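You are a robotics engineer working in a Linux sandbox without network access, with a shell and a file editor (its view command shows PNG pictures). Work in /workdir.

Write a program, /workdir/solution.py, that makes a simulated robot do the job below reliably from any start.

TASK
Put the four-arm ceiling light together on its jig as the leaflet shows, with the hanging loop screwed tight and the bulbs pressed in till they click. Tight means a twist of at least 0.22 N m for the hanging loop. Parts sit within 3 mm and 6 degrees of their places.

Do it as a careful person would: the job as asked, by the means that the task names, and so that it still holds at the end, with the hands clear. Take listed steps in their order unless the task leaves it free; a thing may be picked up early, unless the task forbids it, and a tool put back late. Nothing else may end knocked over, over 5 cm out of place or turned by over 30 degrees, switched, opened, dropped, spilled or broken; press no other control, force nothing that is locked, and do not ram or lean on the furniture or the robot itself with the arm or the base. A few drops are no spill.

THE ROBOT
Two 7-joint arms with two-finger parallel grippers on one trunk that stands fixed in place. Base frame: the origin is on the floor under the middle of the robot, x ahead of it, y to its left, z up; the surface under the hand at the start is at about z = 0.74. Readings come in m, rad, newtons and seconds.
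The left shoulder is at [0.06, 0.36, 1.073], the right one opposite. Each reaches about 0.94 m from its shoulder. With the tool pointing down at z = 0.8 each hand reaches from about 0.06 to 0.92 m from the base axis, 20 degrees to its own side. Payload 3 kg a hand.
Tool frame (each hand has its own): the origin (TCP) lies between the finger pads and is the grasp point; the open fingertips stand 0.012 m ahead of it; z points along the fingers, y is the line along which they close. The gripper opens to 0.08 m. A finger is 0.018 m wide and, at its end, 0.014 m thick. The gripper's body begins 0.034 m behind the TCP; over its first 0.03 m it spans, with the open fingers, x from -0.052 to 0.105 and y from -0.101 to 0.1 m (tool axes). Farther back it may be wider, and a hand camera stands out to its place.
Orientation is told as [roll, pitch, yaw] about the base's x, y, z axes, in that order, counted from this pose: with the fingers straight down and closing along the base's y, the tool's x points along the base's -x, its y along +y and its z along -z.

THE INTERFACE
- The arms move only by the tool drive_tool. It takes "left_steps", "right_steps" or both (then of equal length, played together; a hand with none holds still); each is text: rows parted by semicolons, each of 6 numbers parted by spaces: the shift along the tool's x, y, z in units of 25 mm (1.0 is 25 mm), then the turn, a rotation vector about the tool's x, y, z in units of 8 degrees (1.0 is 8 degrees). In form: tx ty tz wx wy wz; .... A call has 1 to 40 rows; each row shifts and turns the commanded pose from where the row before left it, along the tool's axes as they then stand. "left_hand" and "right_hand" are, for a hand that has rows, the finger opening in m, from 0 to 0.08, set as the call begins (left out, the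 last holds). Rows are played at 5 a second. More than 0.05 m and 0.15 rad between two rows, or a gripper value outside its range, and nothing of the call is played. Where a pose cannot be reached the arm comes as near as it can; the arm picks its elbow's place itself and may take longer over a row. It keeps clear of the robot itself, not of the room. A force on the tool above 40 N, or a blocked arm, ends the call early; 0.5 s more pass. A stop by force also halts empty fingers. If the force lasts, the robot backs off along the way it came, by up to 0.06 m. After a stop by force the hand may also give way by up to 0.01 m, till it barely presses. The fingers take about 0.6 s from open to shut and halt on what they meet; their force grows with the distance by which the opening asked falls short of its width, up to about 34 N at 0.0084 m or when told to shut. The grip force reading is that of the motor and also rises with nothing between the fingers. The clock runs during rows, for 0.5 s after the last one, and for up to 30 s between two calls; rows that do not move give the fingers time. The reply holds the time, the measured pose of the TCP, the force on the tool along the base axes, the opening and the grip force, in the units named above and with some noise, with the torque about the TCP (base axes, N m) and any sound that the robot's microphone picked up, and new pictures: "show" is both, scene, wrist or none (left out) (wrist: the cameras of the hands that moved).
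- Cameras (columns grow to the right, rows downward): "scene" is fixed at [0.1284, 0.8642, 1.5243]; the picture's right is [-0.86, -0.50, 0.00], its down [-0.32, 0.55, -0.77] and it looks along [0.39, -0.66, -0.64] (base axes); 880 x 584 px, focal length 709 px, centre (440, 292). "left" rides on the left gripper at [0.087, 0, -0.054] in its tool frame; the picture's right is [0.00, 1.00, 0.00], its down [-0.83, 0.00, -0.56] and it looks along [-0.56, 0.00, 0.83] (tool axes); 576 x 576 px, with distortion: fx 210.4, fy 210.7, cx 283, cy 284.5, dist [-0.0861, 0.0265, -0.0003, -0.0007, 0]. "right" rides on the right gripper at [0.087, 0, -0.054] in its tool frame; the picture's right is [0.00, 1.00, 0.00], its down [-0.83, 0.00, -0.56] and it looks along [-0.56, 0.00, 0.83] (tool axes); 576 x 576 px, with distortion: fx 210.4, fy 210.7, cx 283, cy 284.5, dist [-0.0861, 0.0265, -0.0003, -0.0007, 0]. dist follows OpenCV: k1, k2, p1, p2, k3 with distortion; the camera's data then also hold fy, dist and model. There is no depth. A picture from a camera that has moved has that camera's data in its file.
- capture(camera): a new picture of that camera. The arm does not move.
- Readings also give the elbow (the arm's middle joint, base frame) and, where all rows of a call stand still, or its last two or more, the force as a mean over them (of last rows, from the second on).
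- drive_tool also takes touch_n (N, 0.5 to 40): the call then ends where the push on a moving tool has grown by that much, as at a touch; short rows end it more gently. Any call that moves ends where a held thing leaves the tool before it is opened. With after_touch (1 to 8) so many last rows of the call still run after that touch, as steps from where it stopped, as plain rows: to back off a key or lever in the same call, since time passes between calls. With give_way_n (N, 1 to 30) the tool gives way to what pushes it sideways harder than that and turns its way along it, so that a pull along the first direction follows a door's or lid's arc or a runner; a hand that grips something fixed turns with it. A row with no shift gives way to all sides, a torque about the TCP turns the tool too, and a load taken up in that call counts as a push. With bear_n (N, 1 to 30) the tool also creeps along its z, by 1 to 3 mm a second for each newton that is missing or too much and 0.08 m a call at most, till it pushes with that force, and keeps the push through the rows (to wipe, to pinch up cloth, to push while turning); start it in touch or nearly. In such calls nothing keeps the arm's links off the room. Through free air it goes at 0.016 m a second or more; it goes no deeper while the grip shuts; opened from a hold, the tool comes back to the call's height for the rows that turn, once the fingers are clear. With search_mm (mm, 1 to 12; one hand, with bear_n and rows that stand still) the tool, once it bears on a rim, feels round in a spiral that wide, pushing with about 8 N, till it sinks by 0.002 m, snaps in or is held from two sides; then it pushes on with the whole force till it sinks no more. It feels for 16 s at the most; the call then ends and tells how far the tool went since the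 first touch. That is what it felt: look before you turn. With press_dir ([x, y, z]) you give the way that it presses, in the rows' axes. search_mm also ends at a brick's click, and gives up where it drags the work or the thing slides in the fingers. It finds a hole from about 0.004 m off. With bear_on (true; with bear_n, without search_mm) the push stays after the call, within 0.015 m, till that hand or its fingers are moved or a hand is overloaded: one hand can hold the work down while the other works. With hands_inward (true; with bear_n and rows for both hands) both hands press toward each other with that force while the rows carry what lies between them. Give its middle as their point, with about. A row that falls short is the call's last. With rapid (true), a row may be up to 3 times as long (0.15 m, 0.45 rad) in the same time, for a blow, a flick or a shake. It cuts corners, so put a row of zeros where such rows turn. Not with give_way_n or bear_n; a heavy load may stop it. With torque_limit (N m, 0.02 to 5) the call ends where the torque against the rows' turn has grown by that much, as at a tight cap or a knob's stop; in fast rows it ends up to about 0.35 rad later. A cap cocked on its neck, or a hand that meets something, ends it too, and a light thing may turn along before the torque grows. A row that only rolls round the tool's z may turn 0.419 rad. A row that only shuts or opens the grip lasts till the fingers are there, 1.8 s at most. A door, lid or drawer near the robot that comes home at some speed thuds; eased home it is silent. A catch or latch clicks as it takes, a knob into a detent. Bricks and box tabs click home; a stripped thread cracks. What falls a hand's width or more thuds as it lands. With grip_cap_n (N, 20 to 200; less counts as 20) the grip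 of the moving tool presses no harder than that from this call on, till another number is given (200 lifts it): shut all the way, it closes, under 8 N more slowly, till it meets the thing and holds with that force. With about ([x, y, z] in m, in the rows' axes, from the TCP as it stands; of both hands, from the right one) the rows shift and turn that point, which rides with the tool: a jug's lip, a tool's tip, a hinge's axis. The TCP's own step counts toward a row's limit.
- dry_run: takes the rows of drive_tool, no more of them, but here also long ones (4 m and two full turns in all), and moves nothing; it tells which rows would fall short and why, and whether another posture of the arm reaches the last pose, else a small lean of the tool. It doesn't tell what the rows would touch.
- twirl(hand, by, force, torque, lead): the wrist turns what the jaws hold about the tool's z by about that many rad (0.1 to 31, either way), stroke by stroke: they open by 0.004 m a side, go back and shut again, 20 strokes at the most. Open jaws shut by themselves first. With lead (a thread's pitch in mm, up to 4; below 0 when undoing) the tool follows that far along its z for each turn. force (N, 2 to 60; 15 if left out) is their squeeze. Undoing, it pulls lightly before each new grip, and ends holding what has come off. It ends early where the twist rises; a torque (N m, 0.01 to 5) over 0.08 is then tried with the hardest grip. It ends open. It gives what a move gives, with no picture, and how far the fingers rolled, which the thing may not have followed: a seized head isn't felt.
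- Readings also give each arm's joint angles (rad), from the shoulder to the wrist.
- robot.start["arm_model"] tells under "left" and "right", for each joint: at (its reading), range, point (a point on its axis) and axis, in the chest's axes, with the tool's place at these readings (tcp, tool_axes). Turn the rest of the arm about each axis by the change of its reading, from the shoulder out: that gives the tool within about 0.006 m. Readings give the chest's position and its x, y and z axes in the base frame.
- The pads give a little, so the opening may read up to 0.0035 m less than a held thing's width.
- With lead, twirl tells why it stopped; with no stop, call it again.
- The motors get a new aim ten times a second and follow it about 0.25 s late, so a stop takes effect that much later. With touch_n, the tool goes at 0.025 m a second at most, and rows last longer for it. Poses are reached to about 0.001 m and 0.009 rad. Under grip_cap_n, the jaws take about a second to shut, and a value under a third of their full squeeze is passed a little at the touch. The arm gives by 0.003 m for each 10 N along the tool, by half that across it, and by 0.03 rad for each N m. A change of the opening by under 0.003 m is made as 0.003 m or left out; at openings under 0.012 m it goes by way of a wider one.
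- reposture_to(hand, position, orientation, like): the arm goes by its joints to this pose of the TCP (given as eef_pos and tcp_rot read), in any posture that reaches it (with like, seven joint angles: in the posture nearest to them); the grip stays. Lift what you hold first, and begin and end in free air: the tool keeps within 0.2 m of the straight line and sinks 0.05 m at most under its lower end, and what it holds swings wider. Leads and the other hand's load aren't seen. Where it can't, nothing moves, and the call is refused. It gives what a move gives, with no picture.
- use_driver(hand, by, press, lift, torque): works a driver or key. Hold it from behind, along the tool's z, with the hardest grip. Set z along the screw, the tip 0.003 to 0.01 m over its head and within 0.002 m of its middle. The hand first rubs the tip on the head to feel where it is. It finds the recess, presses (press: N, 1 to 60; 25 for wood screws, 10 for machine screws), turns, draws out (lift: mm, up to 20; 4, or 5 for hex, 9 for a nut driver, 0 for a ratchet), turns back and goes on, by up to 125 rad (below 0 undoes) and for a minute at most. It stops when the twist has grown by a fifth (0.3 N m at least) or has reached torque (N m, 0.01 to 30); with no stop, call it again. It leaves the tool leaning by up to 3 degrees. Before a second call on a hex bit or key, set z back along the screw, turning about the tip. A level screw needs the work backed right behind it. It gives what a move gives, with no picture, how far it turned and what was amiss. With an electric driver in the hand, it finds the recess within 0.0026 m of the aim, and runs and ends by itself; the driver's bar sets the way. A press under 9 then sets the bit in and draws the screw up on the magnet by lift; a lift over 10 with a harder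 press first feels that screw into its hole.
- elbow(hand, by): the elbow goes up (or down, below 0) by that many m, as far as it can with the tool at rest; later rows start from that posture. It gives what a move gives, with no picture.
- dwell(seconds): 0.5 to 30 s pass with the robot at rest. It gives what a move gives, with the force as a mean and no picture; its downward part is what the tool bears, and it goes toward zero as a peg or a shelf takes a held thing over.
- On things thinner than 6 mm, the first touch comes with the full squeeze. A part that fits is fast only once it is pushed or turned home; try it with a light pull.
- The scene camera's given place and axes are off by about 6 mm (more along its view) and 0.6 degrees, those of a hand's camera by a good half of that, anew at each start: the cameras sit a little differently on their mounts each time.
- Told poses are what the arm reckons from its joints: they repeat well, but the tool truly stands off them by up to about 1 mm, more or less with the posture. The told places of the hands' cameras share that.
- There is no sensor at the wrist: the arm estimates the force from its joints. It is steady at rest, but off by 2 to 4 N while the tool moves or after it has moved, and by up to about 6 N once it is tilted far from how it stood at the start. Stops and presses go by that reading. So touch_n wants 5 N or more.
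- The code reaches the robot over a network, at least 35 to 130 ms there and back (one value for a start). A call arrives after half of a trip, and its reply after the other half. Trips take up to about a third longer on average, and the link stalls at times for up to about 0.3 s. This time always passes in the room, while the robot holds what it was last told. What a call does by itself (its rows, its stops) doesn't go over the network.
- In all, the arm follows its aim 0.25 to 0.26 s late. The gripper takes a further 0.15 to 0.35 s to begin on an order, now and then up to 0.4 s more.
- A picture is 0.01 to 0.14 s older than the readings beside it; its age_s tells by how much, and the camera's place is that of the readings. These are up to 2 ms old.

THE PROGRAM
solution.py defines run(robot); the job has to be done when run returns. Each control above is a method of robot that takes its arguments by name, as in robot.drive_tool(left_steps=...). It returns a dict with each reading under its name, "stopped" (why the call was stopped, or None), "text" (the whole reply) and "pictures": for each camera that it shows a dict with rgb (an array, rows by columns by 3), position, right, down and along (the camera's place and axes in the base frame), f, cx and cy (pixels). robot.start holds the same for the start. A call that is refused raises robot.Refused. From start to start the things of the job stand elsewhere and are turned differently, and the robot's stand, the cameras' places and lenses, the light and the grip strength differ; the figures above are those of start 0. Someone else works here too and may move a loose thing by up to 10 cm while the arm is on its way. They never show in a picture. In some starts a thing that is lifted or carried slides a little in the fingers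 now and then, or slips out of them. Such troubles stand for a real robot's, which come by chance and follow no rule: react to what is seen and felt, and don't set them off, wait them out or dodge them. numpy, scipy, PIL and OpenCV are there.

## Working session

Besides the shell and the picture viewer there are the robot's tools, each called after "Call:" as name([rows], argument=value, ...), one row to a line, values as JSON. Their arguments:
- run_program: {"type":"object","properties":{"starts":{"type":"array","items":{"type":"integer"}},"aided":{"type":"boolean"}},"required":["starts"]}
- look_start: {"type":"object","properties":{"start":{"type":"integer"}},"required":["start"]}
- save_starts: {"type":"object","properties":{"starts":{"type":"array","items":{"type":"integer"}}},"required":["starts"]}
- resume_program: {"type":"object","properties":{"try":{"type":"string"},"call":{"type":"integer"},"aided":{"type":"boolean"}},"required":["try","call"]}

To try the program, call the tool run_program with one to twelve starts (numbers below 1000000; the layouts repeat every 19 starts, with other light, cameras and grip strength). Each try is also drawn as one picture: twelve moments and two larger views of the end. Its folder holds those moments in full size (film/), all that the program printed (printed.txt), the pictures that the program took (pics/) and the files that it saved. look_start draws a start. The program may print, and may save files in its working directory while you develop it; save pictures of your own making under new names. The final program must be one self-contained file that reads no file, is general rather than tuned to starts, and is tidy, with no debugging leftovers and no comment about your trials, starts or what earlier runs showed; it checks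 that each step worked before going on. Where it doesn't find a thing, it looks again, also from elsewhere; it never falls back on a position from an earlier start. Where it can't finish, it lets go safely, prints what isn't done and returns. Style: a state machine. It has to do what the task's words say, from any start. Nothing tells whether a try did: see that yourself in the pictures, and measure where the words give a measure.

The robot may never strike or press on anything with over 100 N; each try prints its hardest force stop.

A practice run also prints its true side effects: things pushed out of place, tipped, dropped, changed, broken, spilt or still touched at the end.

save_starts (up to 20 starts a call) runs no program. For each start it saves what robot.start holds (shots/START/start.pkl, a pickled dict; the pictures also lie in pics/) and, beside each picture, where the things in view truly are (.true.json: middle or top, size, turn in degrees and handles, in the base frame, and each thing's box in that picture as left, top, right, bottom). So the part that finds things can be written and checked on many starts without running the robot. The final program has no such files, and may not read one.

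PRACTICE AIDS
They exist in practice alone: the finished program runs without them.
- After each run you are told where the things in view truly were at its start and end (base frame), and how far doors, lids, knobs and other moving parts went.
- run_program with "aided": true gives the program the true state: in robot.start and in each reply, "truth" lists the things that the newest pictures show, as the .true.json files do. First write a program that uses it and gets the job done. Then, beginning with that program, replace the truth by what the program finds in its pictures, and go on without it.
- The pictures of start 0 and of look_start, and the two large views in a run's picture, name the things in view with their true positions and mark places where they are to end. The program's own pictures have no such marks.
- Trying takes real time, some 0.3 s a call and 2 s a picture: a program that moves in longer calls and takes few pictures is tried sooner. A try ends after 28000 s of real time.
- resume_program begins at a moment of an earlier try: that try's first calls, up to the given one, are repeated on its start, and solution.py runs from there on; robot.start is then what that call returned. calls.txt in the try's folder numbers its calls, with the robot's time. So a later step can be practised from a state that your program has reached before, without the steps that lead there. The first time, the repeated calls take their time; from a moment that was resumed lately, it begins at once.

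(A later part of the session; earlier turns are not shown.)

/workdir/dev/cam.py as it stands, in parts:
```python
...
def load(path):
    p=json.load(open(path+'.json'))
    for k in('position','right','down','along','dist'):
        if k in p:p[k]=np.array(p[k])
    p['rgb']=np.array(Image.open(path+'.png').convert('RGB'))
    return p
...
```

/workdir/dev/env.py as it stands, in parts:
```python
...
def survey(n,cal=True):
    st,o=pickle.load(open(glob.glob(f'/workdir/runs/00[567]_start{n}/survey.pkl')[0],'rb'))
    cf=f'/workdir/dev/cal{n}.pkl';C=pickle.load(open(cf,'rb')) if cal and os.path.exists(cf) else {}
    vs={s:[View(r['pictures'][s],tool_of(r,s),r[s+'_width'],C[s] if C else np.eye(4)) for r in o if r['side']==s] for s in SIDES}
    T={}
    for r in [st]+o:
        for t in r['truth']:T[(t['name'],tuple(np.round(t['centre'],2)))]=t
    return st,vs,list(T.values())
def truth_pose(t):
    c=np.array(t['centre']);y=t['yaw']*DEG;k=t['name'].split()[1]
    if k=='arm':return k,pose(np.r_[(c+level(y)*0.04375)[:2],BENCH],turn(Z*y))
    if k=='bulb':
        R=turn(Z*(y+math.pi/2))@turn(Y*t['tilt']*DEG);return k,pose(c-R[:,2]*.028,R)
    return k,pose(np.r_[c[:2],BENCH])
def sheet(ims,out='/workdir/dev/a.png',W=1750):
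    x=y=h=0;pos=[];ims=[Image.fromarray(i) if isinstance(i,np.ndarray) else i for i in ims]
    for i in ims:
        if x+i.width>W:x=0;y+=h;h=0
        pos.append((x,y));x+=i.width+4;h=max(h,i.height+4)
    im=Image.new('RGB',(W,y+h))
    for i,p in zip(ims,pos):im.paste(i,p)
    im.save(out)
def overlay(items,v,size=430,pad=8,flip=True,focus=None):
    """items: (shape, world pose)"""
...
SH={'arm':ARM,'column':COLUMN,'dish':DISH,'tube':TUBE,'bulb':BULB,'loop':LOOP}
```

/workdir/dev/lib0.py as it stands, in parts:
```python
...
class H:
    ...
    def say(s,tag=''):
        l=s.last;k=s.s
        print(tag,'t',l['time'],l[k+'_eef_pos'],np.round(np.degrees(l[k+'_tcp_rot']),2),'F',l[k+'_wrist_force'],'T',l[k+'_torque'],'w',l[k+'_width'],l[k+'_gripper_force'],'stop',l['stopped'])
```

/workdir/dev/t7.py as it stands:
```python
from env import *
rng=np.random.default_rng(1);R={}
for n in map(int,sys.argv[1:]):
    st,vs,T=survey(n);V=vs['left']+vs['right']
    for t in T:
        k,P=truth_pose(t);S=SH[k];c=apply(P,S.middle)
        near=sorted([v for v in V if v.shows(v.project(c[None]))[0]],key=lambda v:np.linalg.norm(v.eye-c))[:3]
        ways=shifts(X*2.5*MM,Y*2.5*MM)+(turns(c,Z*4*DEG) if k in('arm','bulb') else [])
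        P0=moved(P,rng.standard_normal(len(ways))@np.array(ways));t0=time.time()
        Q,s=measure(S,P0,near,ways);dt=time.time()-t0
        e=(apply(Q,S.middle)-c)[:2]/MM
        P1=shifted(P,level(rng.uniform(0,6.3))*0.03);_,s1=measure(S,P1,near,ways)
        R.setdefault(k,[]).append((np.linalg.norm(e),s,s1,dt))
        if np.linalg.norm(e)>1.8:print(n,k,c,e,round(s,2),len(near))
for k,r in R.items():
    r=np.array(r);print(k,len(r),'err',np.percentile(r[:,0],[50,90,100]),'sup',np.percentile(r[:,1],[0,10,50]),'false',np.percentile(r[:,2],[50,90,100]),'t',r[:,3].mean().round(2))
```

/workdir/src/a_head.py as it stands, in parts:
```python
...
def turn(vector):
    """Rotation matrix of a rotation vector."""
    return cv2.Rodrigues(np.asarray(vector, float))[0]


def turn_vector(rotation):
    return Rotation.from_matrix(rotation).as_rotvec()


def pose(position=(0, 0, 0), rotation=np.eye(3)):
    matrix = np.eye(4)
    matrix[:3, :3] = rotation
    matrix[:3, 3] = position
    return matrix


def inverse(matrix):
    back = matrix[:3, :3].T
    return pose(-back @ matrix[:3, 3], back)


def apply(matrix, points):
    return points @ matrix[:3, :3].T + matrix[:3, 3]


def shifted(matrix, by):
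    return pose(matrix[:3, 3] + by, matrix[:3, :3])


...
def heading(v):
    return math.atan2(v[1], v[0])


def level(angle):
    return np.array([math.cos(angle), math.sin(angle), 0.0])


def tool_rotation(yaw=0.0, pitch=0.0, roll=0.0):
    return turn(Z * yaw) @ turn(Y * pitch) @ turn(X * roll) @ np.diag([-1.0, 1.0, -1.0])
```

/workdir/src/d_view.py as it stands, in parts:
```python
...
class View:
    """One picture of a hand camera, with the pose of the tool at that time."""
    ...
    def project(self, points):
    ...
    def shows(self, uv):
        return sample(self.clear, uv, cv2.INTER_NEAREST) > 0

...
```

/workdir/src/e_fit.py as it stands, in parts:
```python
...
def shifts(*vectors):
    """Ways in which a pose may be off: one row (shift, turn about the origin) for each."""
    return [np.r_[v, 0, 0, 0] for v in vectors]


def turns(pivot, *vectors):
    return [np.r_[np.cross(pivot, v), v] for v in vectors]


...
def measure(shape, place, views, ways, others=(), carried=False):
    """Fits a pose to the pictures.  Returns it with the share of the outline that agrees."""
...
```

```bash
cd /workdir/dev; sed -i 's/R=turn(Z\*(y+math.pi\/2))@/R=turn(Z*(y-math.pi\/2))@/' env.py; export OMP_NUM_THREADS=1 OPENBLAS_NUM_THREADS=1; python t7.py 1 2 3 4 5 6 7 8 9 > o1 & python t7.py 10 11 12 13 14 15 16 17 18 19 > o2; wait; cat o1 o2 | grep bulb
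```

```text
1 bulb [ 0.57 -0.42  0.75] [-1.87 -0.18] 0.58 3
1 bulb [ 0.57 -0.23  0.75] [-2.5  -1.89] 0.59 3
2 bulb [ 0.76 -0.19  0.75] [ 2.03 -1.13] 0.33 3
3 bulb [ 0.6  -0.48  0.75] [-0.42 -4.25] 0.46 3
3 bulb [ 0.66 -0.34  0.75] [ 1.82 -0.68] 0.57 3
4 bulb [ 0.49 -0.08  0.75] [0.67 3.37] 0.43 3
4 bulb [ 0.43 -0.14  0.75] [ 1.95 -0.29] 0.65 3
5 bulb [ 0.83 -0.52  0.75] [ 0.   -2.88] 0.56 3
5 bulb [ 0.79 -0.42  0.75] [ 1.06 -1.49] 0.71 3
5 bulb [ 0.69 -0.35  0.75] [ 0.9  -2.84] 0.69 3
6 bulb [0.65 0.08 0.75] [ 1.46 -2.37] 0.36 3
6 bulb [ 0.62 -0.03  0.75] [ 1.55 -3.77] 0.37 3
7 bulb [ 0.9  -0.43  0.75] [ 1.83 -0.23] 0.69 3
7 bulb [ 0.64 -0.5   0.75] [ 2.16 -0.42] 0.72 3
8 bulb [ 0.89 -0.38  0.75] [1.52 2.36] 0.65 3
9 bulb [ 0.62 -0.38  0.75] [-0.23  2.35] 0.64 3
bulb 27 err [1.88 3.26 4.27] sup [0.33 0.36 0.58] false [0.14 0.2  0.23] t 0.05
10 bulb [ 0.49 -0.27  0.75] [-0.61 -2.03] 0.52 3
11 bulb [ 0.56 -0.19  0.75] [ 2.46 -2.42] 0.61 3
11 bulb [ 0.66 -0.48  0.75] [ 2.14 -0.41] 0.29 3
12 bulb [ 0.51 -0.25  0.75] [-1.43 -1.55] 0.55 3
12 bulb [ 0.5  -0.36  0.75] [-3.1  -2.08] 0.35 3
13 bulb [ 0.65 -0.13  0.75] [1.83 0.37] 0.62 3
14 bulb [ 0.74 -0.13  0.75] [ 4.33 -0.5 ] 0.44 3
14 bulb [ 0.72 -0.42  0.75] [-2.77  1.14] 0.42 3
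14 bulb [ 0.52 -0.32  0.75] [1.77 0.7 ] 0.53 3
15 bulb [0.77 0.01 0.75] [0.42 2.64] 0.31 3
19 bulb [ 0.73 -0.01  0.75] [0.42 2.01] 0.61 3
bulb 30 err [1.04 3.05 4.36] sup [0.29 0.34 0.6 ] false [0.14 0.19 0.34] t 0.05
```

```bash
cd /workdir/dev; cat > t8.py <<'E'
from env import *
ims=[]
for n in (1,3,6,11,12,14):
    st,vs,T=survey(n);V=vs['left']+vs['right']
    for t in T:
        k,P=truth_pose(t);S=SH[k];c=apply(P,S.middle)
        if k!='bulb':continue
        near=sorted([v for v in V if v.shows(v.project(c[None]))[0]],key=lambda v:np.linalg.norm(v.eye-c))[:3]
        Q,s=measure(S,P,near,shifts(X*2.5*MM,Y*2.5*MM)+turns(c,Z*6*DEG))
        for v in near[:2]:ims.append(overlay([(S,P),(S,Q)],v,210))
        print(n,t['yaw'],t['tilt'],round(s,2),round(heading(Q[:3,2])/DEG+90-t['yaw'])%360)
sheet(ims)
E
python t8.py
```

```text
1 -165.0 94 0.64 12
1 72.0 94 0.73 15
1 -58.0 94 0.62 13
3 -33.0 94 0.68 16
3 -78.0 94 0.69 14
3 51.0 94 0.75 15
6 24.0 94 0.63 15
6 3.0 94 0.6 15
6 105.0 94 0.72 15
11 175.0 94 0.61 13
11 6.0 94 0.64 15
11 -133.0 104 0.34 3
12 -58.0 94 0.61 13
12 -45.0 94 0.68 15
12 -27.0 94 0.73 15
14 49.0 94 0.48 11
14 -113.0 94 0.66 15
14 -167.0 94 0.59 12
```

View /workdir/dev/a.png

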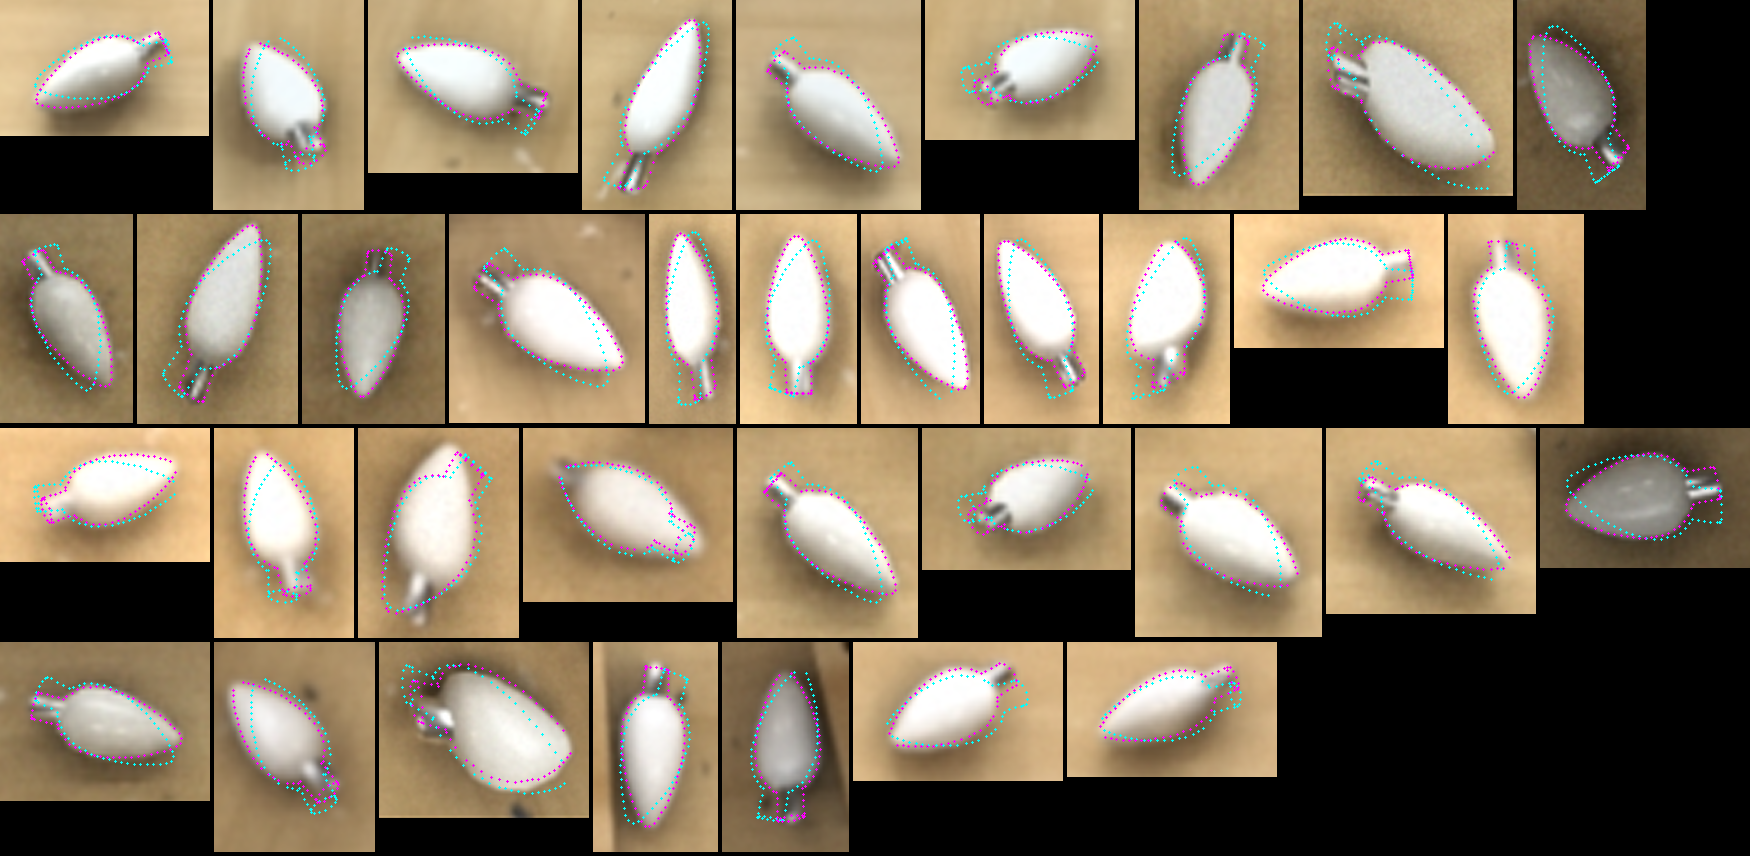

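Call:
run_program(starts=[0], aided=true)

```text
start 0: the program crashed; ended at 6 s after 3 calls; force stops 0; side effects: none; picture: runs/008_start0/film.png
truly, at the start (base frame, m): light arm middle [0.47, 0.332, 0.777], turned -15.0 degrees; glass dish middle [0.458, -0.032, 0.747], turned 61.0 degrees; candle tube middle [0.472, 0.18, 0.76], turned -149.0 degrees; light arm middle [0.613, 0.561, 0.777], turned -141.0 degrees; glass dish middle [0.56, -0.206, 0.747], turned -89.0 degrees; candle tube middle [0.575, -0.275, 0.76], turned -53.0 degrees; light arm middle [0.789, 0.341, 0.777], turned -109.0 degrees; glass dish middle [0.615, -0.04, 0.747], turned 99.0 degrees; candle tube middle [0.565, 0.112, 0.76], turned 23.0 degrees; light arm middle [0.586, 0.22, 0.777], turned 39.0 degrees; glass dish middle [0.773, -0.092, 0.747], turned -81.0 degrees; candle tube middle [0.553, -0.374, 0.76], turned 140.0 degrees; brass column middle [0.695, 0.382, 0.783], turned 11.0 degrees; candle bulb middle [0.731, -0.009, 0.752], turned 118.0 degrees; candle bulb middle [0.718, -0.186, 0.752], turned 100.0 degrees; candle bulb middle [0.883, -0.138, 0.752], turned -10.0 degrees
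truly, at the end (base frame, m): light arm middle [0.47, 0.332, 0.777], turned -15.0 degrees; glass dish middle [0.458, -0.032, 0.747], turned 61.0 degrees; candle tube middle [0.472, 0.18, 0.76], turned -149.0 degrees; light arm middle [0.613, 0.561, 0.777], turned -141.0 degrees; glass dish middle [0.56, -0.206, 0.747], turned -89.0 degrees; candle tube middle [0.575, -0.275, 0.76], turned -53.0 degrees; light arm middle [0.789, 0.341, 0.777], turned -109.0 degrees; glass dish middle [0.615, -0.04, 0.747], turned 99.0 degrees; candle tube middle [0.565, 0.112, 0.76], turned 23.0 degrees; light arm middle [0.586, 0.22, 0.777], turned 39.0 degrees; glass dish middle [0.773, -0.092, 0.747], turned -81.0 degrees; candle tube middle [0.553, -0.374, 0.76], turned 140.0 degrees; brass column middle [0.695, 0.382, 0.783], turned 11.0 degrees; candle bulb middle [0.731, -0.009, 0.752], turned 118.0 degrees; candle bulb middle [0.718, -0.186, 0.752], turned 100.0 degrees; candle bulb middle [0.883, -0.138, 0.752], turned -10.0 degrees
/workdir/runs/008_start0 True 2 MemTotal:        4080368 kB
 2
Traceback (most recent call last):
  File "solution.py", line 760, in run
    glide(h,at(x,sg*y,z,sg*yaw,p),rest=1);t=time.time();V[h.side].append(h.look())
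                                                                         ~~~~~~^^
  File "solution.py", line 718, in look
    picture = self.read(self.robot.capture(camera=self.side))["pictures"][self.side]
              ~~~~~~~~~^^^^^^^^^^^^^^^^^^^^^^^^^^^^^^^^^^^^^^
  File "solution.py", line 693, in read
    roll, pitch, yaw = reading("tcp_rot")
                       ~~~~~~~^^^^^^^^^^^
  File "solution.py", line 691, in reading
    return np.array(reply[f"{self.side}_{name}"], float)
                    ~~~~~^^^^^^^^^^^^^^^^^^^^^^^
KeyError: 'left_tcp_rot'
```

```bash
cd /workdir; python - <<'E'
s=open('src/g_hand.py').read()
s=s.replace('''        picture = self.read(self.robot.capture(camera=self.side))["pictures"][self.side]
        return View(picture, self.tool, self.width, self.mount)''','''        self.drive([], rest=2, show="wrist")
        return View(self.reply["pictures"][self.side], self.tool, self.width, self.mount)''')
open('src/g_hand.py','w').write(s)
s=open('dev/x1.py').read().replace(",rest=1);t=",");t=").replace(";print(robot.capture(camera='left')['text'])","")
open('dev/x1.py','w').write(s)
E
python dev/build.py dev/xlib.py dev/x1.py
```

```text
765 lines
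```

Call:
run_program(starts=[0], aided=true)

```text
start 0: the program crashed; ended at 72 s after 35 calls; force stops 0; side effects: none; picture: runs/009_start0/film.png
truly, at the start (base frame, m): light arm middle [0.47, 0.332, 0.777], turned -15.0 degrees; glass dish middle [0.458, -0.032, 0.747], turned 61.0 degrees; candle tube middle [0.472, 0.18, 0.76], turned -149.0 degrees; light arm middle [0.613, 0.561, 0.777], turned -141.0 degrees; glass dish middle [0.56, -0.206, 0.747], turned -89.0 degrees; candle tube middle [0.575, -0.275, 0.76], turned -53.0 degrees; light arm middle [0.789, 0.341, 0.777], turned -109.0 degrees; glass dish middle [0.615, -0.04, 0.747], turned 99.0 degrees; candle tube middle [0.565, 0.112, 0.76], turned 23.0 degrees; light arm middle [0.586, 0.22, 0.777], turned 39.0 degrees; glass dish middle [0.773, -0.092, 0.747], turned -81.0 degrees; candle tube middle [0.553, -0.374, 0.76], turned 140.0 degrees; brass column middle [0.695, 0.382, 0.783], turned 11.0 degrees; candle bulb middle [0.731, -0.009, 0.752], turned 118.0 degrees; candle bulb middle [0.718, -0.186, 0.752], turned 100.0 degrees; candle bulb middle [0.883, -0.138, 0.752], turned -10.0 degrees
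truly, at the end (base frame, m): light arm middle [0.47, 0.332, 0.777], turned -15.0 degrees; glass dish middle [0.458, -0.032, 0.747], turned 61.0 degrees; candle tube middle [0.472, 0.18, 0.76], turned -149.0 degrees; light arm middle [0.613, 0.561, 0.777], turned -141.0 degrees; glass dish middle [0.56, -0.206, 0.747], turned -89.0 degrees; candle tube middle [0.575, -0.275, 0.76], turned -53.0 degrees; light arm middle [0.789, 0.341, 0.777], turned -109.0 degrees; glass dish middle [0.615, -0.04, 0.747], turned 99.0 degrees; candle tube middle [0.565, 0.112, 0.76], turned 23.0 degrees; light arm middle [0.586, 0.22, 0.777], turned 39.0 degrees; glass dish middle [0.773, -0.092, 0.747], turned -81.0 degrees; candle tube middle [0.553, -0.374, 0.76], turned 140.0 degrees; brass column middle [0.695, 0.382, 0.783], turned 11.0 degrees; candle bulb middle [0.731, -0.009, 0.752], turned 118.0 degrees; candle bulb middle [0.718, -0.186, 0.752], turned 100.0 degrees; candle bulb middle [0.883, -0.138, 0.752], turned -10.0 degrees
/workdir/runs/009_start0 True 2 MemTotal:        4080368 kB
 2
look took 1.056640386581421
cal 2.784619028 [2.28 0.74 0.38] [-0.47 -0.1   3.07]
look took 0.9012675285339355
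cal 2.9488107809999997 [-3.35 -1.77 -7.14] [-7.58 -0.86 -3.28]
Traceback (most recent call last):
  File "solution.py", line 763, in run
    keep('mounts',(L.mount,R.mount));keep('survey',V['left']+V['right'])
                                     ~~~~^^^^^^^^^^^^^^^^^^^^^^^^^^^^^^^
  File "solution.py", line 730, in keep
    SAVED[name]=v;pickle.dump(SAVED,open('saved.pkl','wb'));return v
                  ~~~~~~~~~~~^^^^^^^^^^^^^^^^^^^^^^^^^^^^^^
_pickle.PicklingError: Can't pickle <class '<run_path>.View'>: import of module '<run_path>' failed
```

```bash
cd /workdir; python - <<'E'
s=open('dev/xlib.py').read()
a=s.index('def keep');b=s.index('def glide')
s=s[:a]+'''def raw(v):
    if isinstance(v,list):return [raw(x) for x in v]
    if not isinstance(v,View):return v
    R=v.told[:3,:3]
    return dict(view=(dict(rgb=v.rgb,position=v.told[:3,3],right=R[:,0],down=R[:,1],along=R[:,2],f=v.focal[0],fy=v.focal[1],cx=v.centre[0],cy=v.centre[1],dist=v.lens),v.tool,v.opening,inverse(v.told)@v.frame))
def keep(name,v):
    SAVED[name]=raw(v);pickle.dump(SAVED,open('saved.pkl','wb'));return v
def setup(robot,state=None):
    if 'arm_model' not in robot.start:robot.start['arm_model']=pickle.load(open('/workdir/shots/0/start.pkl','rb'))['arm_model']
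    L,R=Hand(robot,'left'),Hand(robot,'right')
    L.mount=pose(np.array([2.28,.74,.38])*MM,turn(np.array([-.47,-.1,3.07])*MM));R.mount=pose(np.array([-3.35,-1.77,-7.14])*MM,turn(np.array([-7.58,-.86,-3.28])*MM))
    if state:
        S=pickle.load(open('/workdir/runs/'+state+'/saved.pkl','rb'));SAVED.update({k:v for k,v in S.items() if isinstance(v,np.ndarray)})
    return L,R
def up(h,mm,**k):return h.drive([shifted(h.tool,Z*mm*MM)],**k)
def armpose(x,y,yaw):return pose(np.r_[np.array([x,y])+level(yaw*DEG)[:2]*.04375,BENCH],turn(Z*yaw*DEG))
def pick(h,shape,P,grasp,opening,tag,deg=0,back=.07):
    """grasp: tool pose in the part's frame"""
    T=P@grasp;glide(h,shifted(h.tool,Z*max(0,.98-h.tool[2,3])));glide(h,pose(np.r_[T[:2,3],.98],T[:3,:3]),opening=opening)
    h.drive([shifted(T,Z*back)]);v=keep(tag+'_pre',h.look());P=keep(tag+'_P',seek(shape,P,[v],2,deg));T=P@grasp
    h.drive([shifted(T,Z*.03),T],stride=.015,rest=1);say(h,'at')
    h.drive([],rest=1,opening=0);say(h,'shut');G=inverse(h.tool)@P
    up(h,40,stride=.015);v=keep(tag+'_held',h.look());say(h,'held');return keep(tag+'_G',inhand(shape,G,[v],deg))
'''+s[b:]
open('dev/xlib.py','w').write(s)
s=open('dev/env.py').read()
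s+='''def saved(run):
    S=pickle.load(open(glob.glob(f'/workdir/runs/{run}*/saved.pkl')[0],'rb'))
    def f(v):return [f(x) for x in v] if isinstance(v,list) else View(*v['view']) if isinstance(v,dict) and 'view' in v else v
    return {k:f(v) for k,v in S.items()}
'''
open('dev/env.py','w').write(s)
E
cat > dev/x2.py <<'E'
def put_arm(h,jig,G,slot,tag,off=(0,0)):
    goal=jig@pose(level(slot)*SOCKET_RADIUS+Z*POST_TOP,turn(Z*slot))
    T=goal@inverse(G);up(h,80);glide(h,shifted(T,Z*.09));h.drive([shifted(T,Z*.030)])
    for k in range(2):
        v=keep(f'{tag}_al{k}',h.look());J=keep(f'{tag}_J{k}',seek(JIG,jig,[v],1.5,.3,others=[(ARM,v.tool@G)]));G=keep(f'{tag}_G{k}',inhand(ARM,G,[v],2,[(JIG,J)]))
        goal=J@pose(level(slot)*SOCKET_RADIUS+Z*POST_TOP,turn(Z*slot));goal=shifted(goal,goal[:3,:3]@np.r_[off,0]*MM);T=goal@inverse(G)
        h.drive([shifted(T,Z*.027)],rest=1);say(h,'hover')
    for z in (22,18,12,6,0,-3):
        h.drive([shifted(T,Z*z*MM)],stride=.003,rest=2,touch_n=6);say(h,f'z{z} {(h.tool-T)[:3,3]*1e3}')
        if h.stopped:break
    v=keep(tag+'_in',h.look());G=keep(tag+'_Gin',inhand(ARM,G,[v],2,[(JIG,J)]))
    h.drive([],rest=1,opening=.035);up(h,60,stride=.015);v=keep(tag+'_done',h.look());keep(tag+'_goal',goal);seek(ARM,goal,[v],1,1,1,[(JIG,J)])
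def run(robot):
    L,R=setup(robot);V=[]
    for T in (at(.66,.14,.99,0),at(.66,.18,.98,-90),at(.68,.12,.98,80)):
        glide(L,T);V.append(L.look())
    keep('jv',V);jig=keep('jig',seek(JIG,pose([.7,.13,.74],turn(Z*45*DEG)),V,3,2,.7))
    G=pick(L,ARM,armpose(.586,.22,39),pose(Z*.066,tool_rotation(-90*DEG)),.04,'a1',3)
    put_arm(L,jig,G,90*DEG,'a1')
    G=pick(L,ARM,armpose(.47,.332,-15),pose(Z*.066,tool_rotation(-45*DEG)),.04,'a2',3)
    put_arm(L,jig,G,0*DEG,'a2',(0,1.3))
E
python dev/build.py dev/xlib.py dev/x2.py
```

```text
788 lines
```

Call:
resume_program(try="009_start0", call=35, aided=true)

```text
start 0: the program ran to its end; ended at 155 s after 51 calls; force stops 0; side effects: none; picture: runs/010_start0/film.png
truly, at the start (base frame, m): light arm middle [0.47, 0.332, 0.777], turned -15.0 degrees; glass dish middle [0.458, -0.032, 0.747], turned 61.0 degrees; candle tube middle [0.472, 0.18, 0.76], turned -149.0 degrees; light arm middle [0.613, 0.561, 0.777], turned -141.0 degrees; glass dish middle [0.56, -0.206, 0.747], turned -89.0 degrees; candle tube middle [0.575, -0.275, 0.76], turned -53.0 degrees; light arm middle [0.789, 0.341, 0.777], turned -109.0 degrees; glass dish middle [0.615, -0.04, 0.747], turned 99.0 degrees; candle tube middle [0.565, 0.112, 0.76], turned 23.0 degrees; light arm middle [0.586, 0.22, 0.777], turned 39.0 degrees; glass dish middle [0.773, -0.092, 0.747], turned -81.0 degrees; candle tube middle [0.553, -0.374, 0.76], turned 140.0 degrees; brass column middle [0.695, 0.382, 0.783], turned 11.0 degrees; candle bulb middle [0.731, -0.009, 0.752], turned 118.0 degrees; candle bulb middle [0.718, -0.186, 0.752], turned 100.0 degrees; candle bulb middle [0.883, -0.138, 0.752], turned -10.0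 degrees
truly, at the end (base frame, m): light arm middle [0.75, 0.181, 0.812], turned 46.0 degrees; glass dish middle [0.458, -0.032, 0.747], turned 61.0 degrees; candle tube middle [0.472, 0.18, 0.76], turned -149.0 degrees; light arm middle [0.613, 0.561, 0.777], turned -141.0 degrees; glass dish middle [0.56, -0.206, 0.747], turned -89.0 degrees; candle tube middle [0.575, -0.275, 0.76], turned -53.0 degrees; light arm middle [0.789, 0.341, 0.777], turned -109.0 degrees; glass dish middle [0.615, -0.04, 0.747], turned 99.0 degrees; candle tube middle [0.565, 0.112, 0.76], turned 23.0 degrees; light arm middle [0.65, 0.18, 0.812], turned 135.0 degrees; glass dish middle [0.773, -0.092, 0.747], turned -81.0 degrees; candle tube middle [0.553, -0.374, 0.76], turned 140.0 degrees; brass column middle [0.695, 0.382, 0.783], turned 11.0 degrees; candle bulb middle [0.731, -0.009, 0.752], turned 118.0 degrees; candle bulb middle [0.718, -0.186, 0.752], turned 100.0 degrees; candle bulb middle [0.883, -0.138, 0.752], turned -10.0 degrees
6.7 34.3 
z22 [-0.2  -0.02 23.08] t 114.4 [620.4 212.1 863.6] [ 0.4  1.1 45.4] F [-1.6  1.1  0.6] T [ 0.02  0.02 -0.02] w 16.7 33.6 ["stopped in row 3 (left hand): the force on the tool changed by as much as was asked; the commanded pose now lies on the row's line, as far along as the tool got"]
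  inhand [ 0.05 -0.23 66.01] moved [ 0.11 -0.08  0.02] [-0.11  0.82 -0.15] sup 0.72
  seek [619.24 211.39 774.85] yaw 135.08 moved [-0.32  0.01  0.31] sup 0.74
  seek [513.4  320.04 740.  ] yaw -14.87 moved [ 1.14 -0.64  0.  ] sup 0.71
at t 128.1 [513.2 319.5 806. ] [ -0.1  -0.4 -59.8] F [-0.1 -1.3  0.7] T [0.11 0.03 0.02] w 39.8 0.0 
shut t 129.3 [513.1 319.5 806.1] [ -0.1  -0.4 -59.8] F [-0.12 -1.31  0.84] T [0.1  0.01 0.01] w 16.3 34.4 
held t 131.5 [513.  319.1 845.3] [ -0.1  -0.4 -59.8] F [-1.1   1.13 -2.47] T [-0.08  0.09 -0.06] w 16.3 34.2 
  inhand [ 1.21  1.29 65.1 ] moved [ 0.43  0.63 -0.99] [-0.19  0.04 -0.31] sup 0.71
  seek [700.42 129.95 739.54] yaw 45.1 moved [-0.14  0.02  0.  ] sup 0.57
  inhand [ 1.2   0.55 65.6 ] moved [-0.01 -0.74  0.5 ] [0.38 0.42 0.26] sup 0.72
hover t 139.1 [780.9 212.2 867.5] [-0.1 -1.   0.4] F [ 0.   0.5 -1. ] T [0.02 0.17 0.02] w 16.3 33.9 
  seek [700.5  130.06 739.54] yaw 45.11 moved [-0.06  0.13  0.  ] sup 0.56
  inhand [ 0.66  0.19 65.31] moved [-0.54 -0.36 -0.29] [-0.01 -1.35 -0.01] sup 0.71
hover t 141.9 [781.4 211.4 866.8] [ 0.1  0.3 -0.1] F [0.2 0.6 0.6] T [-0.04  0.29  0.09] w 16.3 34.4 
z22 [ 0.56  0.4  21.95] t 143.3 [782.5 212.6 861.8] [ 0.2  0.9 -0.1] F [ 0.67 -0.62 -0.87] T [0.1  0.28 0.23] w 16.3 33.7 
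z18 [-0.24  0.   17.55] t 144.7 [781.7 212.2 857.4] [0.5 0.3 0.6] F [ 0.88 -1.67 -2.13] T [0.2  0.17 0.22] w 16.3 33.4 
z12 [ 0.26 -0.3  12.65] t 146.1 [782.2 211.9 852.5] [-0.3  0.4  0. ] F [ 2.19 -2.77 -1.8 ] T [0.02 0.26 0.33] w 16.3 33.6 
z6 [0.16 0.   5.95] t 147.7 [782.1 212.2 845.8] [-0.3  0.5  0. ] F [ 2.74 -3.2   0.36] T [0.08 0.31 0.34] w 16.3 33.8 
z0 [0.16 0.6  1.25] t 149.2 [782.1 212.8 841.1] [-0.1  0.5  0.3] F [ 2.13 -3.04  4.22] T [-0.07  0.28  0.43] w 16.3 33.9 
z-3 [0.26 0.1  1.25] t 150.4 [782.2 212.3 841.1] [0.4 0.5 0.3] F [ 0.52 -0.38 10.3 ] T [-0.03  0.31  0.24] w 16.3 34.5 ["stopped in row 4 (left hand): the force on the tool changed by as much as was asked; the commanded pose now lies on the row's line, as far along as the tool got"]
  inhand [ 1.35 -0.12 65.62] moved [ 0.69 -0.31  0.31] [ 0.15  1.22 -0.29] sup 0.74
  seek [781.13 212.84 774.75] yaw 45.35 moved [0.39 0.38 0.21] sup 0.77
```

```bash
cd /workdir; head -16 runs/010_start0/printed.txt | cut -c1-200; cd dev; cat > t9.py <<'E'
from env import *
S=saved('010');ims=[]
for t in('a1','a2'):
    v=S[t+'_al1'];J=S[t+'_J1'];G=S[t+'_G1']
    ims.append(overlay([(ARM,v.tool@G),(JIG,J)],v,800,pad=30,flip=False))
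sheet(ims)
E
python t9.py
```

```text
  seek [700.56 129.93 739.54] yaw 45.04 moved [ 0.56 -0.07 -0.46] sup 0.66
  seek [620.75 247.9  740.  ] yaw 38.88 moved [0.75 0.36 0.  ] sup 0.69
at t 98.8 [620.7 248.1 806.7] [  0.    0.1 -50.8] F [-0.5 -0.2  1.7] T [0.08 0.1  0.01] w 40.1 0.0 
shut t 100.0 [620.7 248.1 806.7] [  0.    0.1 -50.8] F [-0.55 -0.25  1.76] T [0.1  0.09 0.01] w 16.7 33.7 
held t 102.2 [621.1 247.9 845.8] [  0.    0.1 -50.8] F [-1.82 -0.8   0.17] T [ 0.01 -0.07 -0.09] w 16.7 33.9 
  inhand [ 0.25  0.19 65.97] moved [ 0.5   0.29 -0.73] [ 0.33  0.24 -0.38] sup 0.73
  seek [700.61 130.13 739.54] yaw 45.0 moved [0.05 0.2  0.  ] sup 0.6
  inhand [-0.32 -0.35 66.48] moved [-0.57 -0.55  0.51] [ 0.13 -1.26  0.33] sup 0.7
hover t 110.5 [619.5 212.  868.1] [ 0.4  1.  45.3] F [-0.6 -0.4 -0.7] T [ 0.08  0.04 -0.14] w 16.7 34.2 
  seek [700.88 130.07 739.54] yaw 45.01 moved [0.32 0.14 0.  ] sup 0.6
  inhand [-0.06 -0.15 65.99] moved [ 0.26  0.2  -0.49] [-0.14 -0.07 -0.05] sup 0.7
hover t 113.2 [620.8 211.9 867.9] [ 0.4  1.  45.3] F [-1.4 -0.1 -0.7] T [ 0.07 -0.03 -0.13] w 16.7 34.3 
z22 [-0.2  -0.02 23.08] t 114.4 [620.4 212.1 863.6] [ 0.4  1.1 45.4] F [-1.6  1.1  0.6] T [ 0.02  0.02 -0.02] w 16.7 33.6 ["stopped in row 3 (left hand): the force on the tool changed by as much as wa
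  inhand [ 0.05 -0.23 66.01] moved [ 0.11 -0.08  0.02] [-0.11  0.82 -0.15] sup 0.72
  seek [619.24 211.39 774.85] yaw 135.08 moved [-0.32  0.01  0.31] sup 0.74
  seek [513.4  320.04 740.  ] yaw -14.87 moved [ 1.14 -0.64  0.  ] sup 0.71
```

View /workdir/dev/a.png

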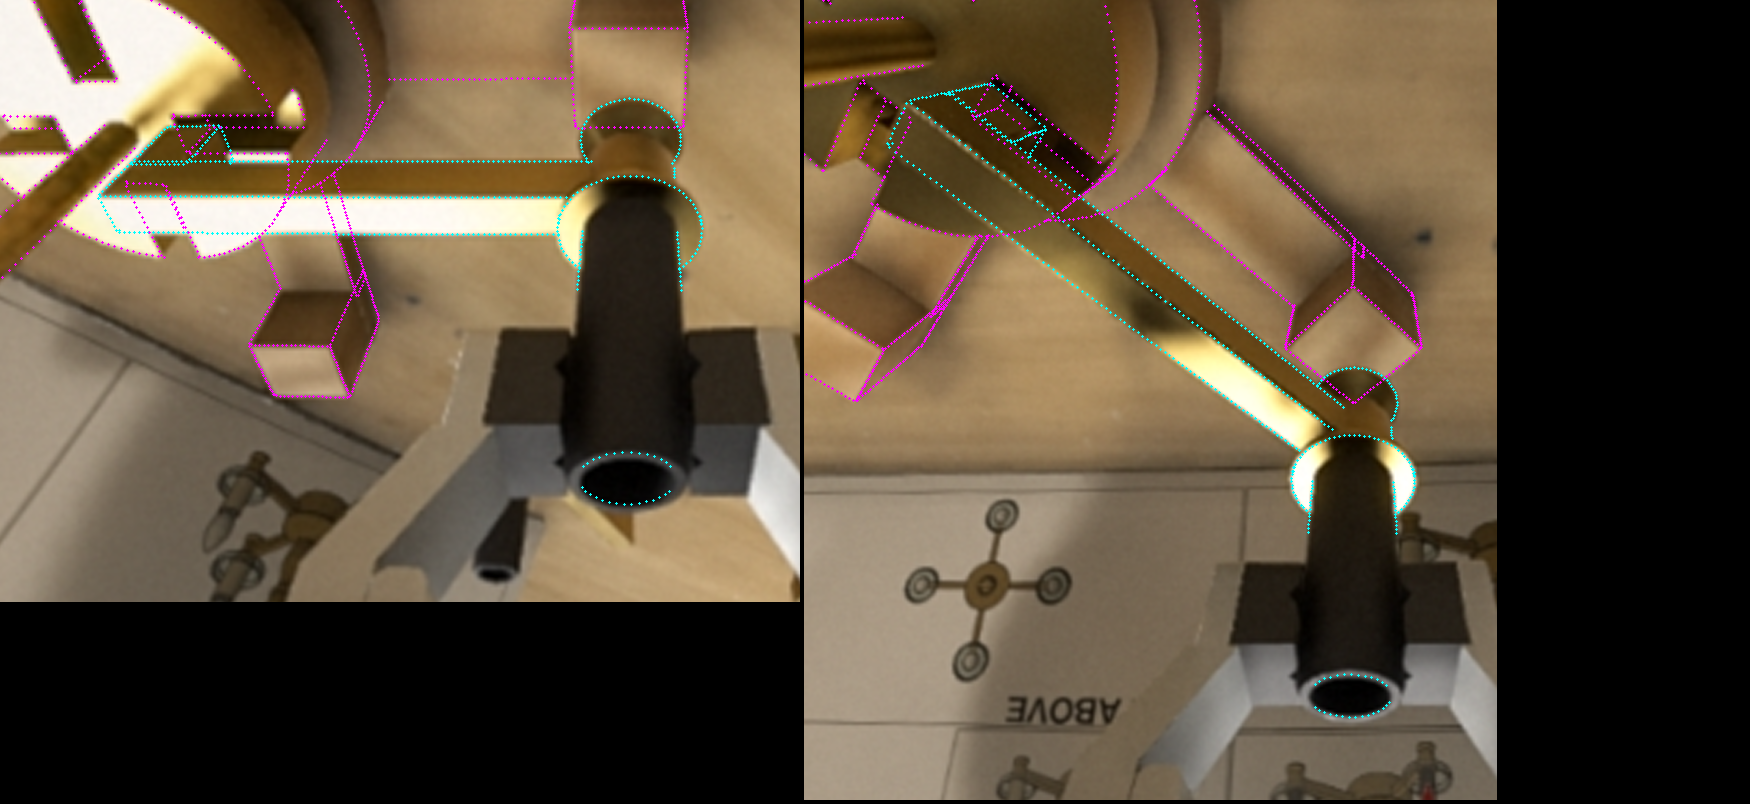

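```bash
cd /workdir; python - <<'E'
s=open('src/g_hand.py').read()
s=s.replace('''        self.read(robot.start)

''','''        self.read(robot.start)
        self.aim = self.tool

''')
s=s.replace('''stepped([self.tool, *path], stride, swing)''','''stepped([self.aim, *path], stride, swing)''').replace("stepped([self.tool, *path], 1.0, 1.0)","stepped([self.aim, *path], 1.0, 1.0)")
s=s.replace('''            if self.stopped:
                return False
        return True''','''            if self.stopped:
                self.aim = self.tool
                return False
        self.aim = poses[-1]
        return True''')
open('src/g_hand.py','w').write(s)
s=open('dev/xlib.py').read()
s=s.replace("h.drive([shifted(h.tool,Z*mm*MM)],**k)","h.drive([shifted(h.aim,Z*mm*MM)],**k)").replace("h.reply[h.side+'_gripper_force'],extra or '')","h.reply[h.side+'_gripper_force'],'err',(h.tool-h.aim)[:3,3]*1e3,np.degrees(turn_vector(h.tool[:3,:3]@h.aim[:3,:3].T)),[e.replace('; the commanded pose now lies on the row\\'s line, as far along as the tool got','').replace('the force on the tool changed by as much as was asked','TOUCH') for e in extra] or '')")
open('dev/xlib.py','w').write(s)
s=open('dev/x2.py').read()
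s=s[:s.index('def run')].replace("for k in range(2)","for k in range(1)").replace("(22,18,12,6,0,-3)","(20,12,-3)")+'''def run(robot):
    L,R=setup(robot,'010_start0');jig=SAVED['jig']
    G=pick(L,ARM,armpose(.789,.341,-109),pose(Z*.066,tool_rotation(90*DEG)),.04,'a1',3)
    put_arm(L,jig,G,270*DEG,'a1',(0,0))
    G=pick(L,ARM,armpose(.613,.561,-141),pose(Z*.066,tool_rotation(90*DEG)),.04,'a2',3)
    put_arm(L,jig,G,180*DEG,'a2',(0,2.4))
'''
open('dev/x3.py','w').write(s)
E
python dev/build.py dev/xlib.py dev/x3.py; tail -1 runs/010_start0/calls.txt
```

```text
788 lines
86 155.2 s drive_tool
```

Call:
resume_program(try="010_start0", call=86, aided=true)

```text
start 0: the program ran to its end; ended at 215 s after 40 calls; force stops 0; side effects: none; picture: runs/011_start0/film.png
truly, at the start (base frame, m): light arm middle [0.47, 0.332, 0.777], turned -15.0 degrees; glass dish middle [0.458, -0.032, 0.747], turned 61.0 degrees; candle tube middle [0.472, 0.18, 0.76], turned -149.0 degrees; light arm middle [0.613, 0.561, 0.777], turned -141.0 degrees; glass dish middle [0.56, -0.206, 0.747], turned -89.0 degrees; candle tube middle [0.575, -0.275, 0.76], turned -53.0 degrees; light arm middle [0.789, 0.341, 0.777], turned -109.0 degrees; glass dish middle [0.615, -0.04, 0.747], turned 99.0 degrees; candle tube middle [0.565, 0.112, 0.76], turned 23.0 degrees; light arm middle [0.586, 0.22, 0.777], turned 39.0 degrees; glass dish middle [0.773, -0.092, 0.747], turned -81.0 degrees; candle tube middle [0.553, -0.374, 0.76], turned 140.0 degrees; brass column middle [0.695, 0.382, 0.783], turned 11.0 degrees; candle bulb middle [0.731, -0.009, 0.752], turned 118.0 degrees; candle bulb middle [0.718, -0.186, 0.752], turned 100.0 degrees; candle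 bulb middle [0.883, -0.138, 0.752], turned -10.0 degrees
truly, at the end (base frame, m): light arm middle [0.481, 0.389, 0.75], turned -10.0 degrees; glass dish middle [0.458, -0.032, 0.747], turned 61.0 degrees; candle tube middle [0.472, 0.18, 0.76], turned -149.0 degrees; light arm middle [0.618, 0.565, 0.777], turned -141.0 degrees; glass dish middle [0.56, -0.206, 0.747], turned -89.0 degrees; candle tube middle [0.575, -0.275, 0.76], turned -53.0 degrees; light arm middle [0.751, 0.08, 0.812], turned -45.0 degrees; glass dish middle [0.615, -0.04, 0.747], turned 99.0 degrees; candle tube middle [0.565, 0.112, 0.76], turned 23.0 degrees; light arm middle [0.65, 0.18, 0.812], turned 135.0 degrees; glass dish middle [0.773, -0.092, 0.747], turned -81.0 degrees; candle tube middle [0.553, -0.374, 0.76], turned 140.0 degrees; brass column middle [0.695, 0.382, 0.783], turned 11.0 degrees; candle bulb middle [0.731, -0.009, 0.752], turned 118.0 degrees; candle bulb middle [0.718, -0.186, 0.752], turned 100.0 degrees; candle bulb middle [0.883, -0.138, 0.752], turned -10.0 degrees
 739.54] yaw 45.11 moved [-0.51  0.55  0.  ] sup 0.56
  inhand [ 0.23  0.42 64.94] moved [ 0.38 -0.06 -0.09] [-0.05  0.71  0.17] sup 0.68
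hover t 174.3 [781.   49.5 866.7] [-0.3  0.  44.7] F [ 0.4 -0.4  1.1] T [0.17 0.08 0.11] w 16.7 33.8 err [-0.91  0.39  0.22] [-0.27 -0.13 -0.22] 
z20 [-0.41 -0.31 20.92] t 175.9 [781.5  48.8 860.4] [-0.3  0.  44.7] F [-0.51  0.28 -0.15] T [0.02 0.01 0.09] w 16.7 34.4 err [-0.41 -0.31  0.92] [-0.27 -0.13 -0.22] 
z12 [-0.71  0.29 12.72] t 177.5 [781.2  49.4 852.2] [-0.3  0.  44.7] F [0.24 0.25 0.38] T [0.04 0.18 0.2 ] w 16.7 33.8 err [-0.71  0.29  0.72] [-0.27 -0.13 -0.22] 
z-3 [-0.11 -0.11  1.12] t 179.5 [781.8  49.  840.6] [-0.1  0.  44.8] F [-1.3   0.26  4.68] T [0.1  0.27 0.28] w 16.7 34.1 err [-0.11 -0.11  4.12] [-0.15 -0.01 -0.11] 
  inhand [-0.05 -0.07 65.13] moved [-0.28 -0.49  0.2 ] [ 0.27 -0.29 -0.34] sup 0.69
  seek [782.32  49.48 774.58] yaw -44.28 moved [0.79 0.16 0.04] sup 0.76
  seek [580.2  533.22 740.  ] yaw -140.53 moved [ 1.2  -0.25  0.  ] sup 0.76
at t 193.7 [580.4 533.5 805. ] [  0.   -0.1 -50.7] F [ 1.5 -0.6  1.5] T [-0.02  0.31  0.08] w 39.8 0.1 err [ 0.2   0.28 -1.  ] [-0.09 -0.07 -0.18] 
shut t 194.9 [580.4 533.6 805.1] [ -0.1  -0.1 -50.7] F [ 1.72 -0.59  1.62] T [-0.02  0.34  0.08] w 16.7 34.4 err [ 0.2   0.38 -0.9 ] [-0.16  0.02 -0.18] 
held t 197.1 [579.6 534.1 844.3] [  0.   -0.1 -50.7] F [-1.11  0.41  1.  ] T [ 0.06 -0.1   0.05] w 0.0 26.7 err [0.  0.  0.3] [0. 0. 0.] 
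  inhand [ 9.34  0.17 67.09] moved [9.38 0.44 1.98] [-0.16  6.21  0.24] sup 0.19
  seek [700.97 130.14 739.54] yaw 45.14 moved [0.41 0.21 0.  ] sup 0.56
  inhand [ 9.98  1.15 65.76] moved [ 0.64  0.97 -1.32] [-0.75  0.53 -1.23] sup 0.14
hover t 205.1 [623.2  45.4 868.8] [ -0.9  -6.8 -45.9] F [ 0.5 -0.1 -0.5] T [0.05 0.21 0.19] w 0.0 26.2 err [0.31 0.03 0.76] [0.02 0.05 0.11] 
z20 [ 1.01  0.13 21.06] t 206.7 [623.9  45.5 862.1] [ -0.9  -6.8 -45.9] F [-0.53 -0.01 -1.89] T [-0.01  0.02  0.13] w 0.0 26.4 err [1.01 0.13 1.06] [0.02 0.05 0.11] 
z12 [ 0.61 -0.47 12.86] t 208.3 [623.5  44.9 853.9] [ -0.9  -6.8 -45.9] F [-1.22 -0.6   0.42] T [ 0.07 -0.03  0.22] w 0.0 26.6 err [ 0.61 -0.47  0.86] [0.02 0.05 0.11] 
z-3 [ 0.11 -0.07 -1.64] t 210.3 [623.   45.3 839.4] [ -0.9  -6.8 -45.9] F [-1.32 -0.02  1.5 ] T [ 0.05 -0.08  0.24] w 0.0 26.3 err [ 0.11 -0.07  1.36] [0.02 0.05 0.11] 
  inhand [10.86  2.04 65.09] moved [ 0.88  0.89 -0.67] [-0.77 -0.34 -1.  ] sup 0.15
  seek [621.26  47.84 774.12] yaw -134.12 moved [-0.3   0.92 -0.42] sup 0.13
```

```bash
cd /workdir; cut -c1-230 runs/011_start0/printed.txt | head -22; tail -1 runs/011_start0/calls.txt
```

```text
  seek [775.21 299.75 740.  ] yaw -109.29 moved [0.45 0.12 0.  ] sup 0.78
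at t 161.4 [775.  299.8 805.7] [  0.    0.1 -19.1] F [-0.7 -0.1  1. ] T [-0.11  0.03 -0.02] w 40.1 0.1 err [-0.21  0.05 -0.3 ] [0.04 0.11 0.21] 
shut t 162.8 [775.  299.7 805.5] [  0.    0.1 -19.6] F [-0.85  0.5   1.35] T [-0.18 -0.02 -0.06] w 16.7 34.0 err [-0.21 -0.05 -0.5 ] [ 0.04  0.11 -0.3 ] 
held t 165.0 [774.9 299.7 845.3] [ -0.1   0.1 -19.6] F [-0.05 -1.12  0.01] T [0.11 0.16 0.02] w 16.7 33.8 err [-0.31 -0.05 -0.7 ] [-0.07  0.15 -0.3 ] 
  inhand [-0.14  0.47 65.03] moved [ 0.17  0.35 -0.47] [ 0.04 -0.5  -0.07] sup 0.79
  seek [700.05 130.47 739.54] yaw 45.11 moved [-0.51  0.55  0.  ] sup 0.56
  inhand [ 0.23  0.42 64.94] moved [ 0.38 -0.06 -0.09] [-0.05  0.71  0.17] sup 0.68
hover t 174.3 [781.   49.5 866.7] [-0.3  0.  44.7] F [ 0.4 -0.4  1.1] T [0.17 0.08 0.11] w 16.7 33.8 err [-0.91  0.39  0.22] [-0.27 -0.13 -0.22] 
z20 [-0.41 -0.31 20.92] t 175.9 [781.5  48.8 860.4] [-0.3  0.  44.7] F [-0.51  0.28 -0.15] T [0.02 0.01 0.09] w 16.7 34.4 err [-0.41 -0.31  0.92] [-0.27 -0.13 -0.22] 
z12 [-0.71  0.29 12.72] t 177.5 [781.2  49.4 852.2] [-0.3  0.  44.7] F [0.24 0.25 0.38] T [0.04 0.18 0.2 ] w 16.7 33.8 err [-0.71  0.29  0.72] [-0.27 -0.13 -0.22] 
z-3 [-0.11 -0.11  1.12] t 179.5 [781.8  49.  840.6] [-0.1  0.  44.8] F [-1.3   0.26  4.68] T [0.1  0.27 0.28] w 16.7 34.1 err [-0.11 -0.11  4.12] [-0.15 -0.01 -0.11] 
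  inhand [-0.05 -0.07 65.13] moved [-0.28 -0.49  0.2 ] [ 0.27 -0.29 -0.34] sup 0.69
  seek [782.32  49.48 774.58] yaw -44.28 moved [0.79 0.16 0.04] sup 0.76
  seek [580.2  533.22 740.  ] yaw -140.53 moved [ 1.2  -0.25  0.  ] sup 0.76
at t 193.7 [580.4 533.5 805. ] [  0.   -0.1 -50.7] F [ 1.5 -0.6  1.5] T [-0.02  0.31  0.08] w 39.8 0.1 err [ 0.2   0.28 -1.  ] [-0.09 -0.07 -0.18] 
shut t 194.9 [580.4 533.6 805.1] [ -0.1  -0.1 -50.7] F [ 1.72 -0.59  1.62] T [-0.02  0.34  0.08] w 16.7 34.4 err [ 0.2   0.38 -0.9 ] [-0.16  0.02 -0.18] 
held t 197.1 [579.6 534.1 844.3] [  0.   -0.1 -50.7] F [-1.11  0.41  1.  ] T [ 0.06 -0.1   0.05] w 0.0 26.7 err [0.  0.  0.3] [0. 0. 0.] 
  inhand [ 9.34  0.17 67.09] moved [9.38 0.44 1.98] [-0.16  6.21  0.24] sup 0.19
  seek [700.97 130.14 739.54] yaw 45.14 moved [0.41 0.21 0.  ] sup 0.56
  inhand [ 9.98  1.15 65.76] moved [ 0.64  0.97 -1.32] [-0.75  0.53 -1.23] sup 0.14
hover t 205.1 [623.2  45.4 868.8] [ -0.9  -6.8 -45.9] F [ 0.5 -0.1 -0.5] T [0.05 0.21 0.19] w 0.0 26.2 err [0.31 0.03 0.76] [0.02 0.05 0.11] 
z20 [ 1.01  0.13 21.06] t 206.7 [623.9  45.5 862.1] [ -0.9  -6.8 -45.9] F [-0.53 -0.01 -1.89] T [-0.01  0.02  0.13] w 0.0 26.4 err [1.01 0.13 1.06] [0.02 0.05 0.11] 
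126 215.1 s drive_tool
```

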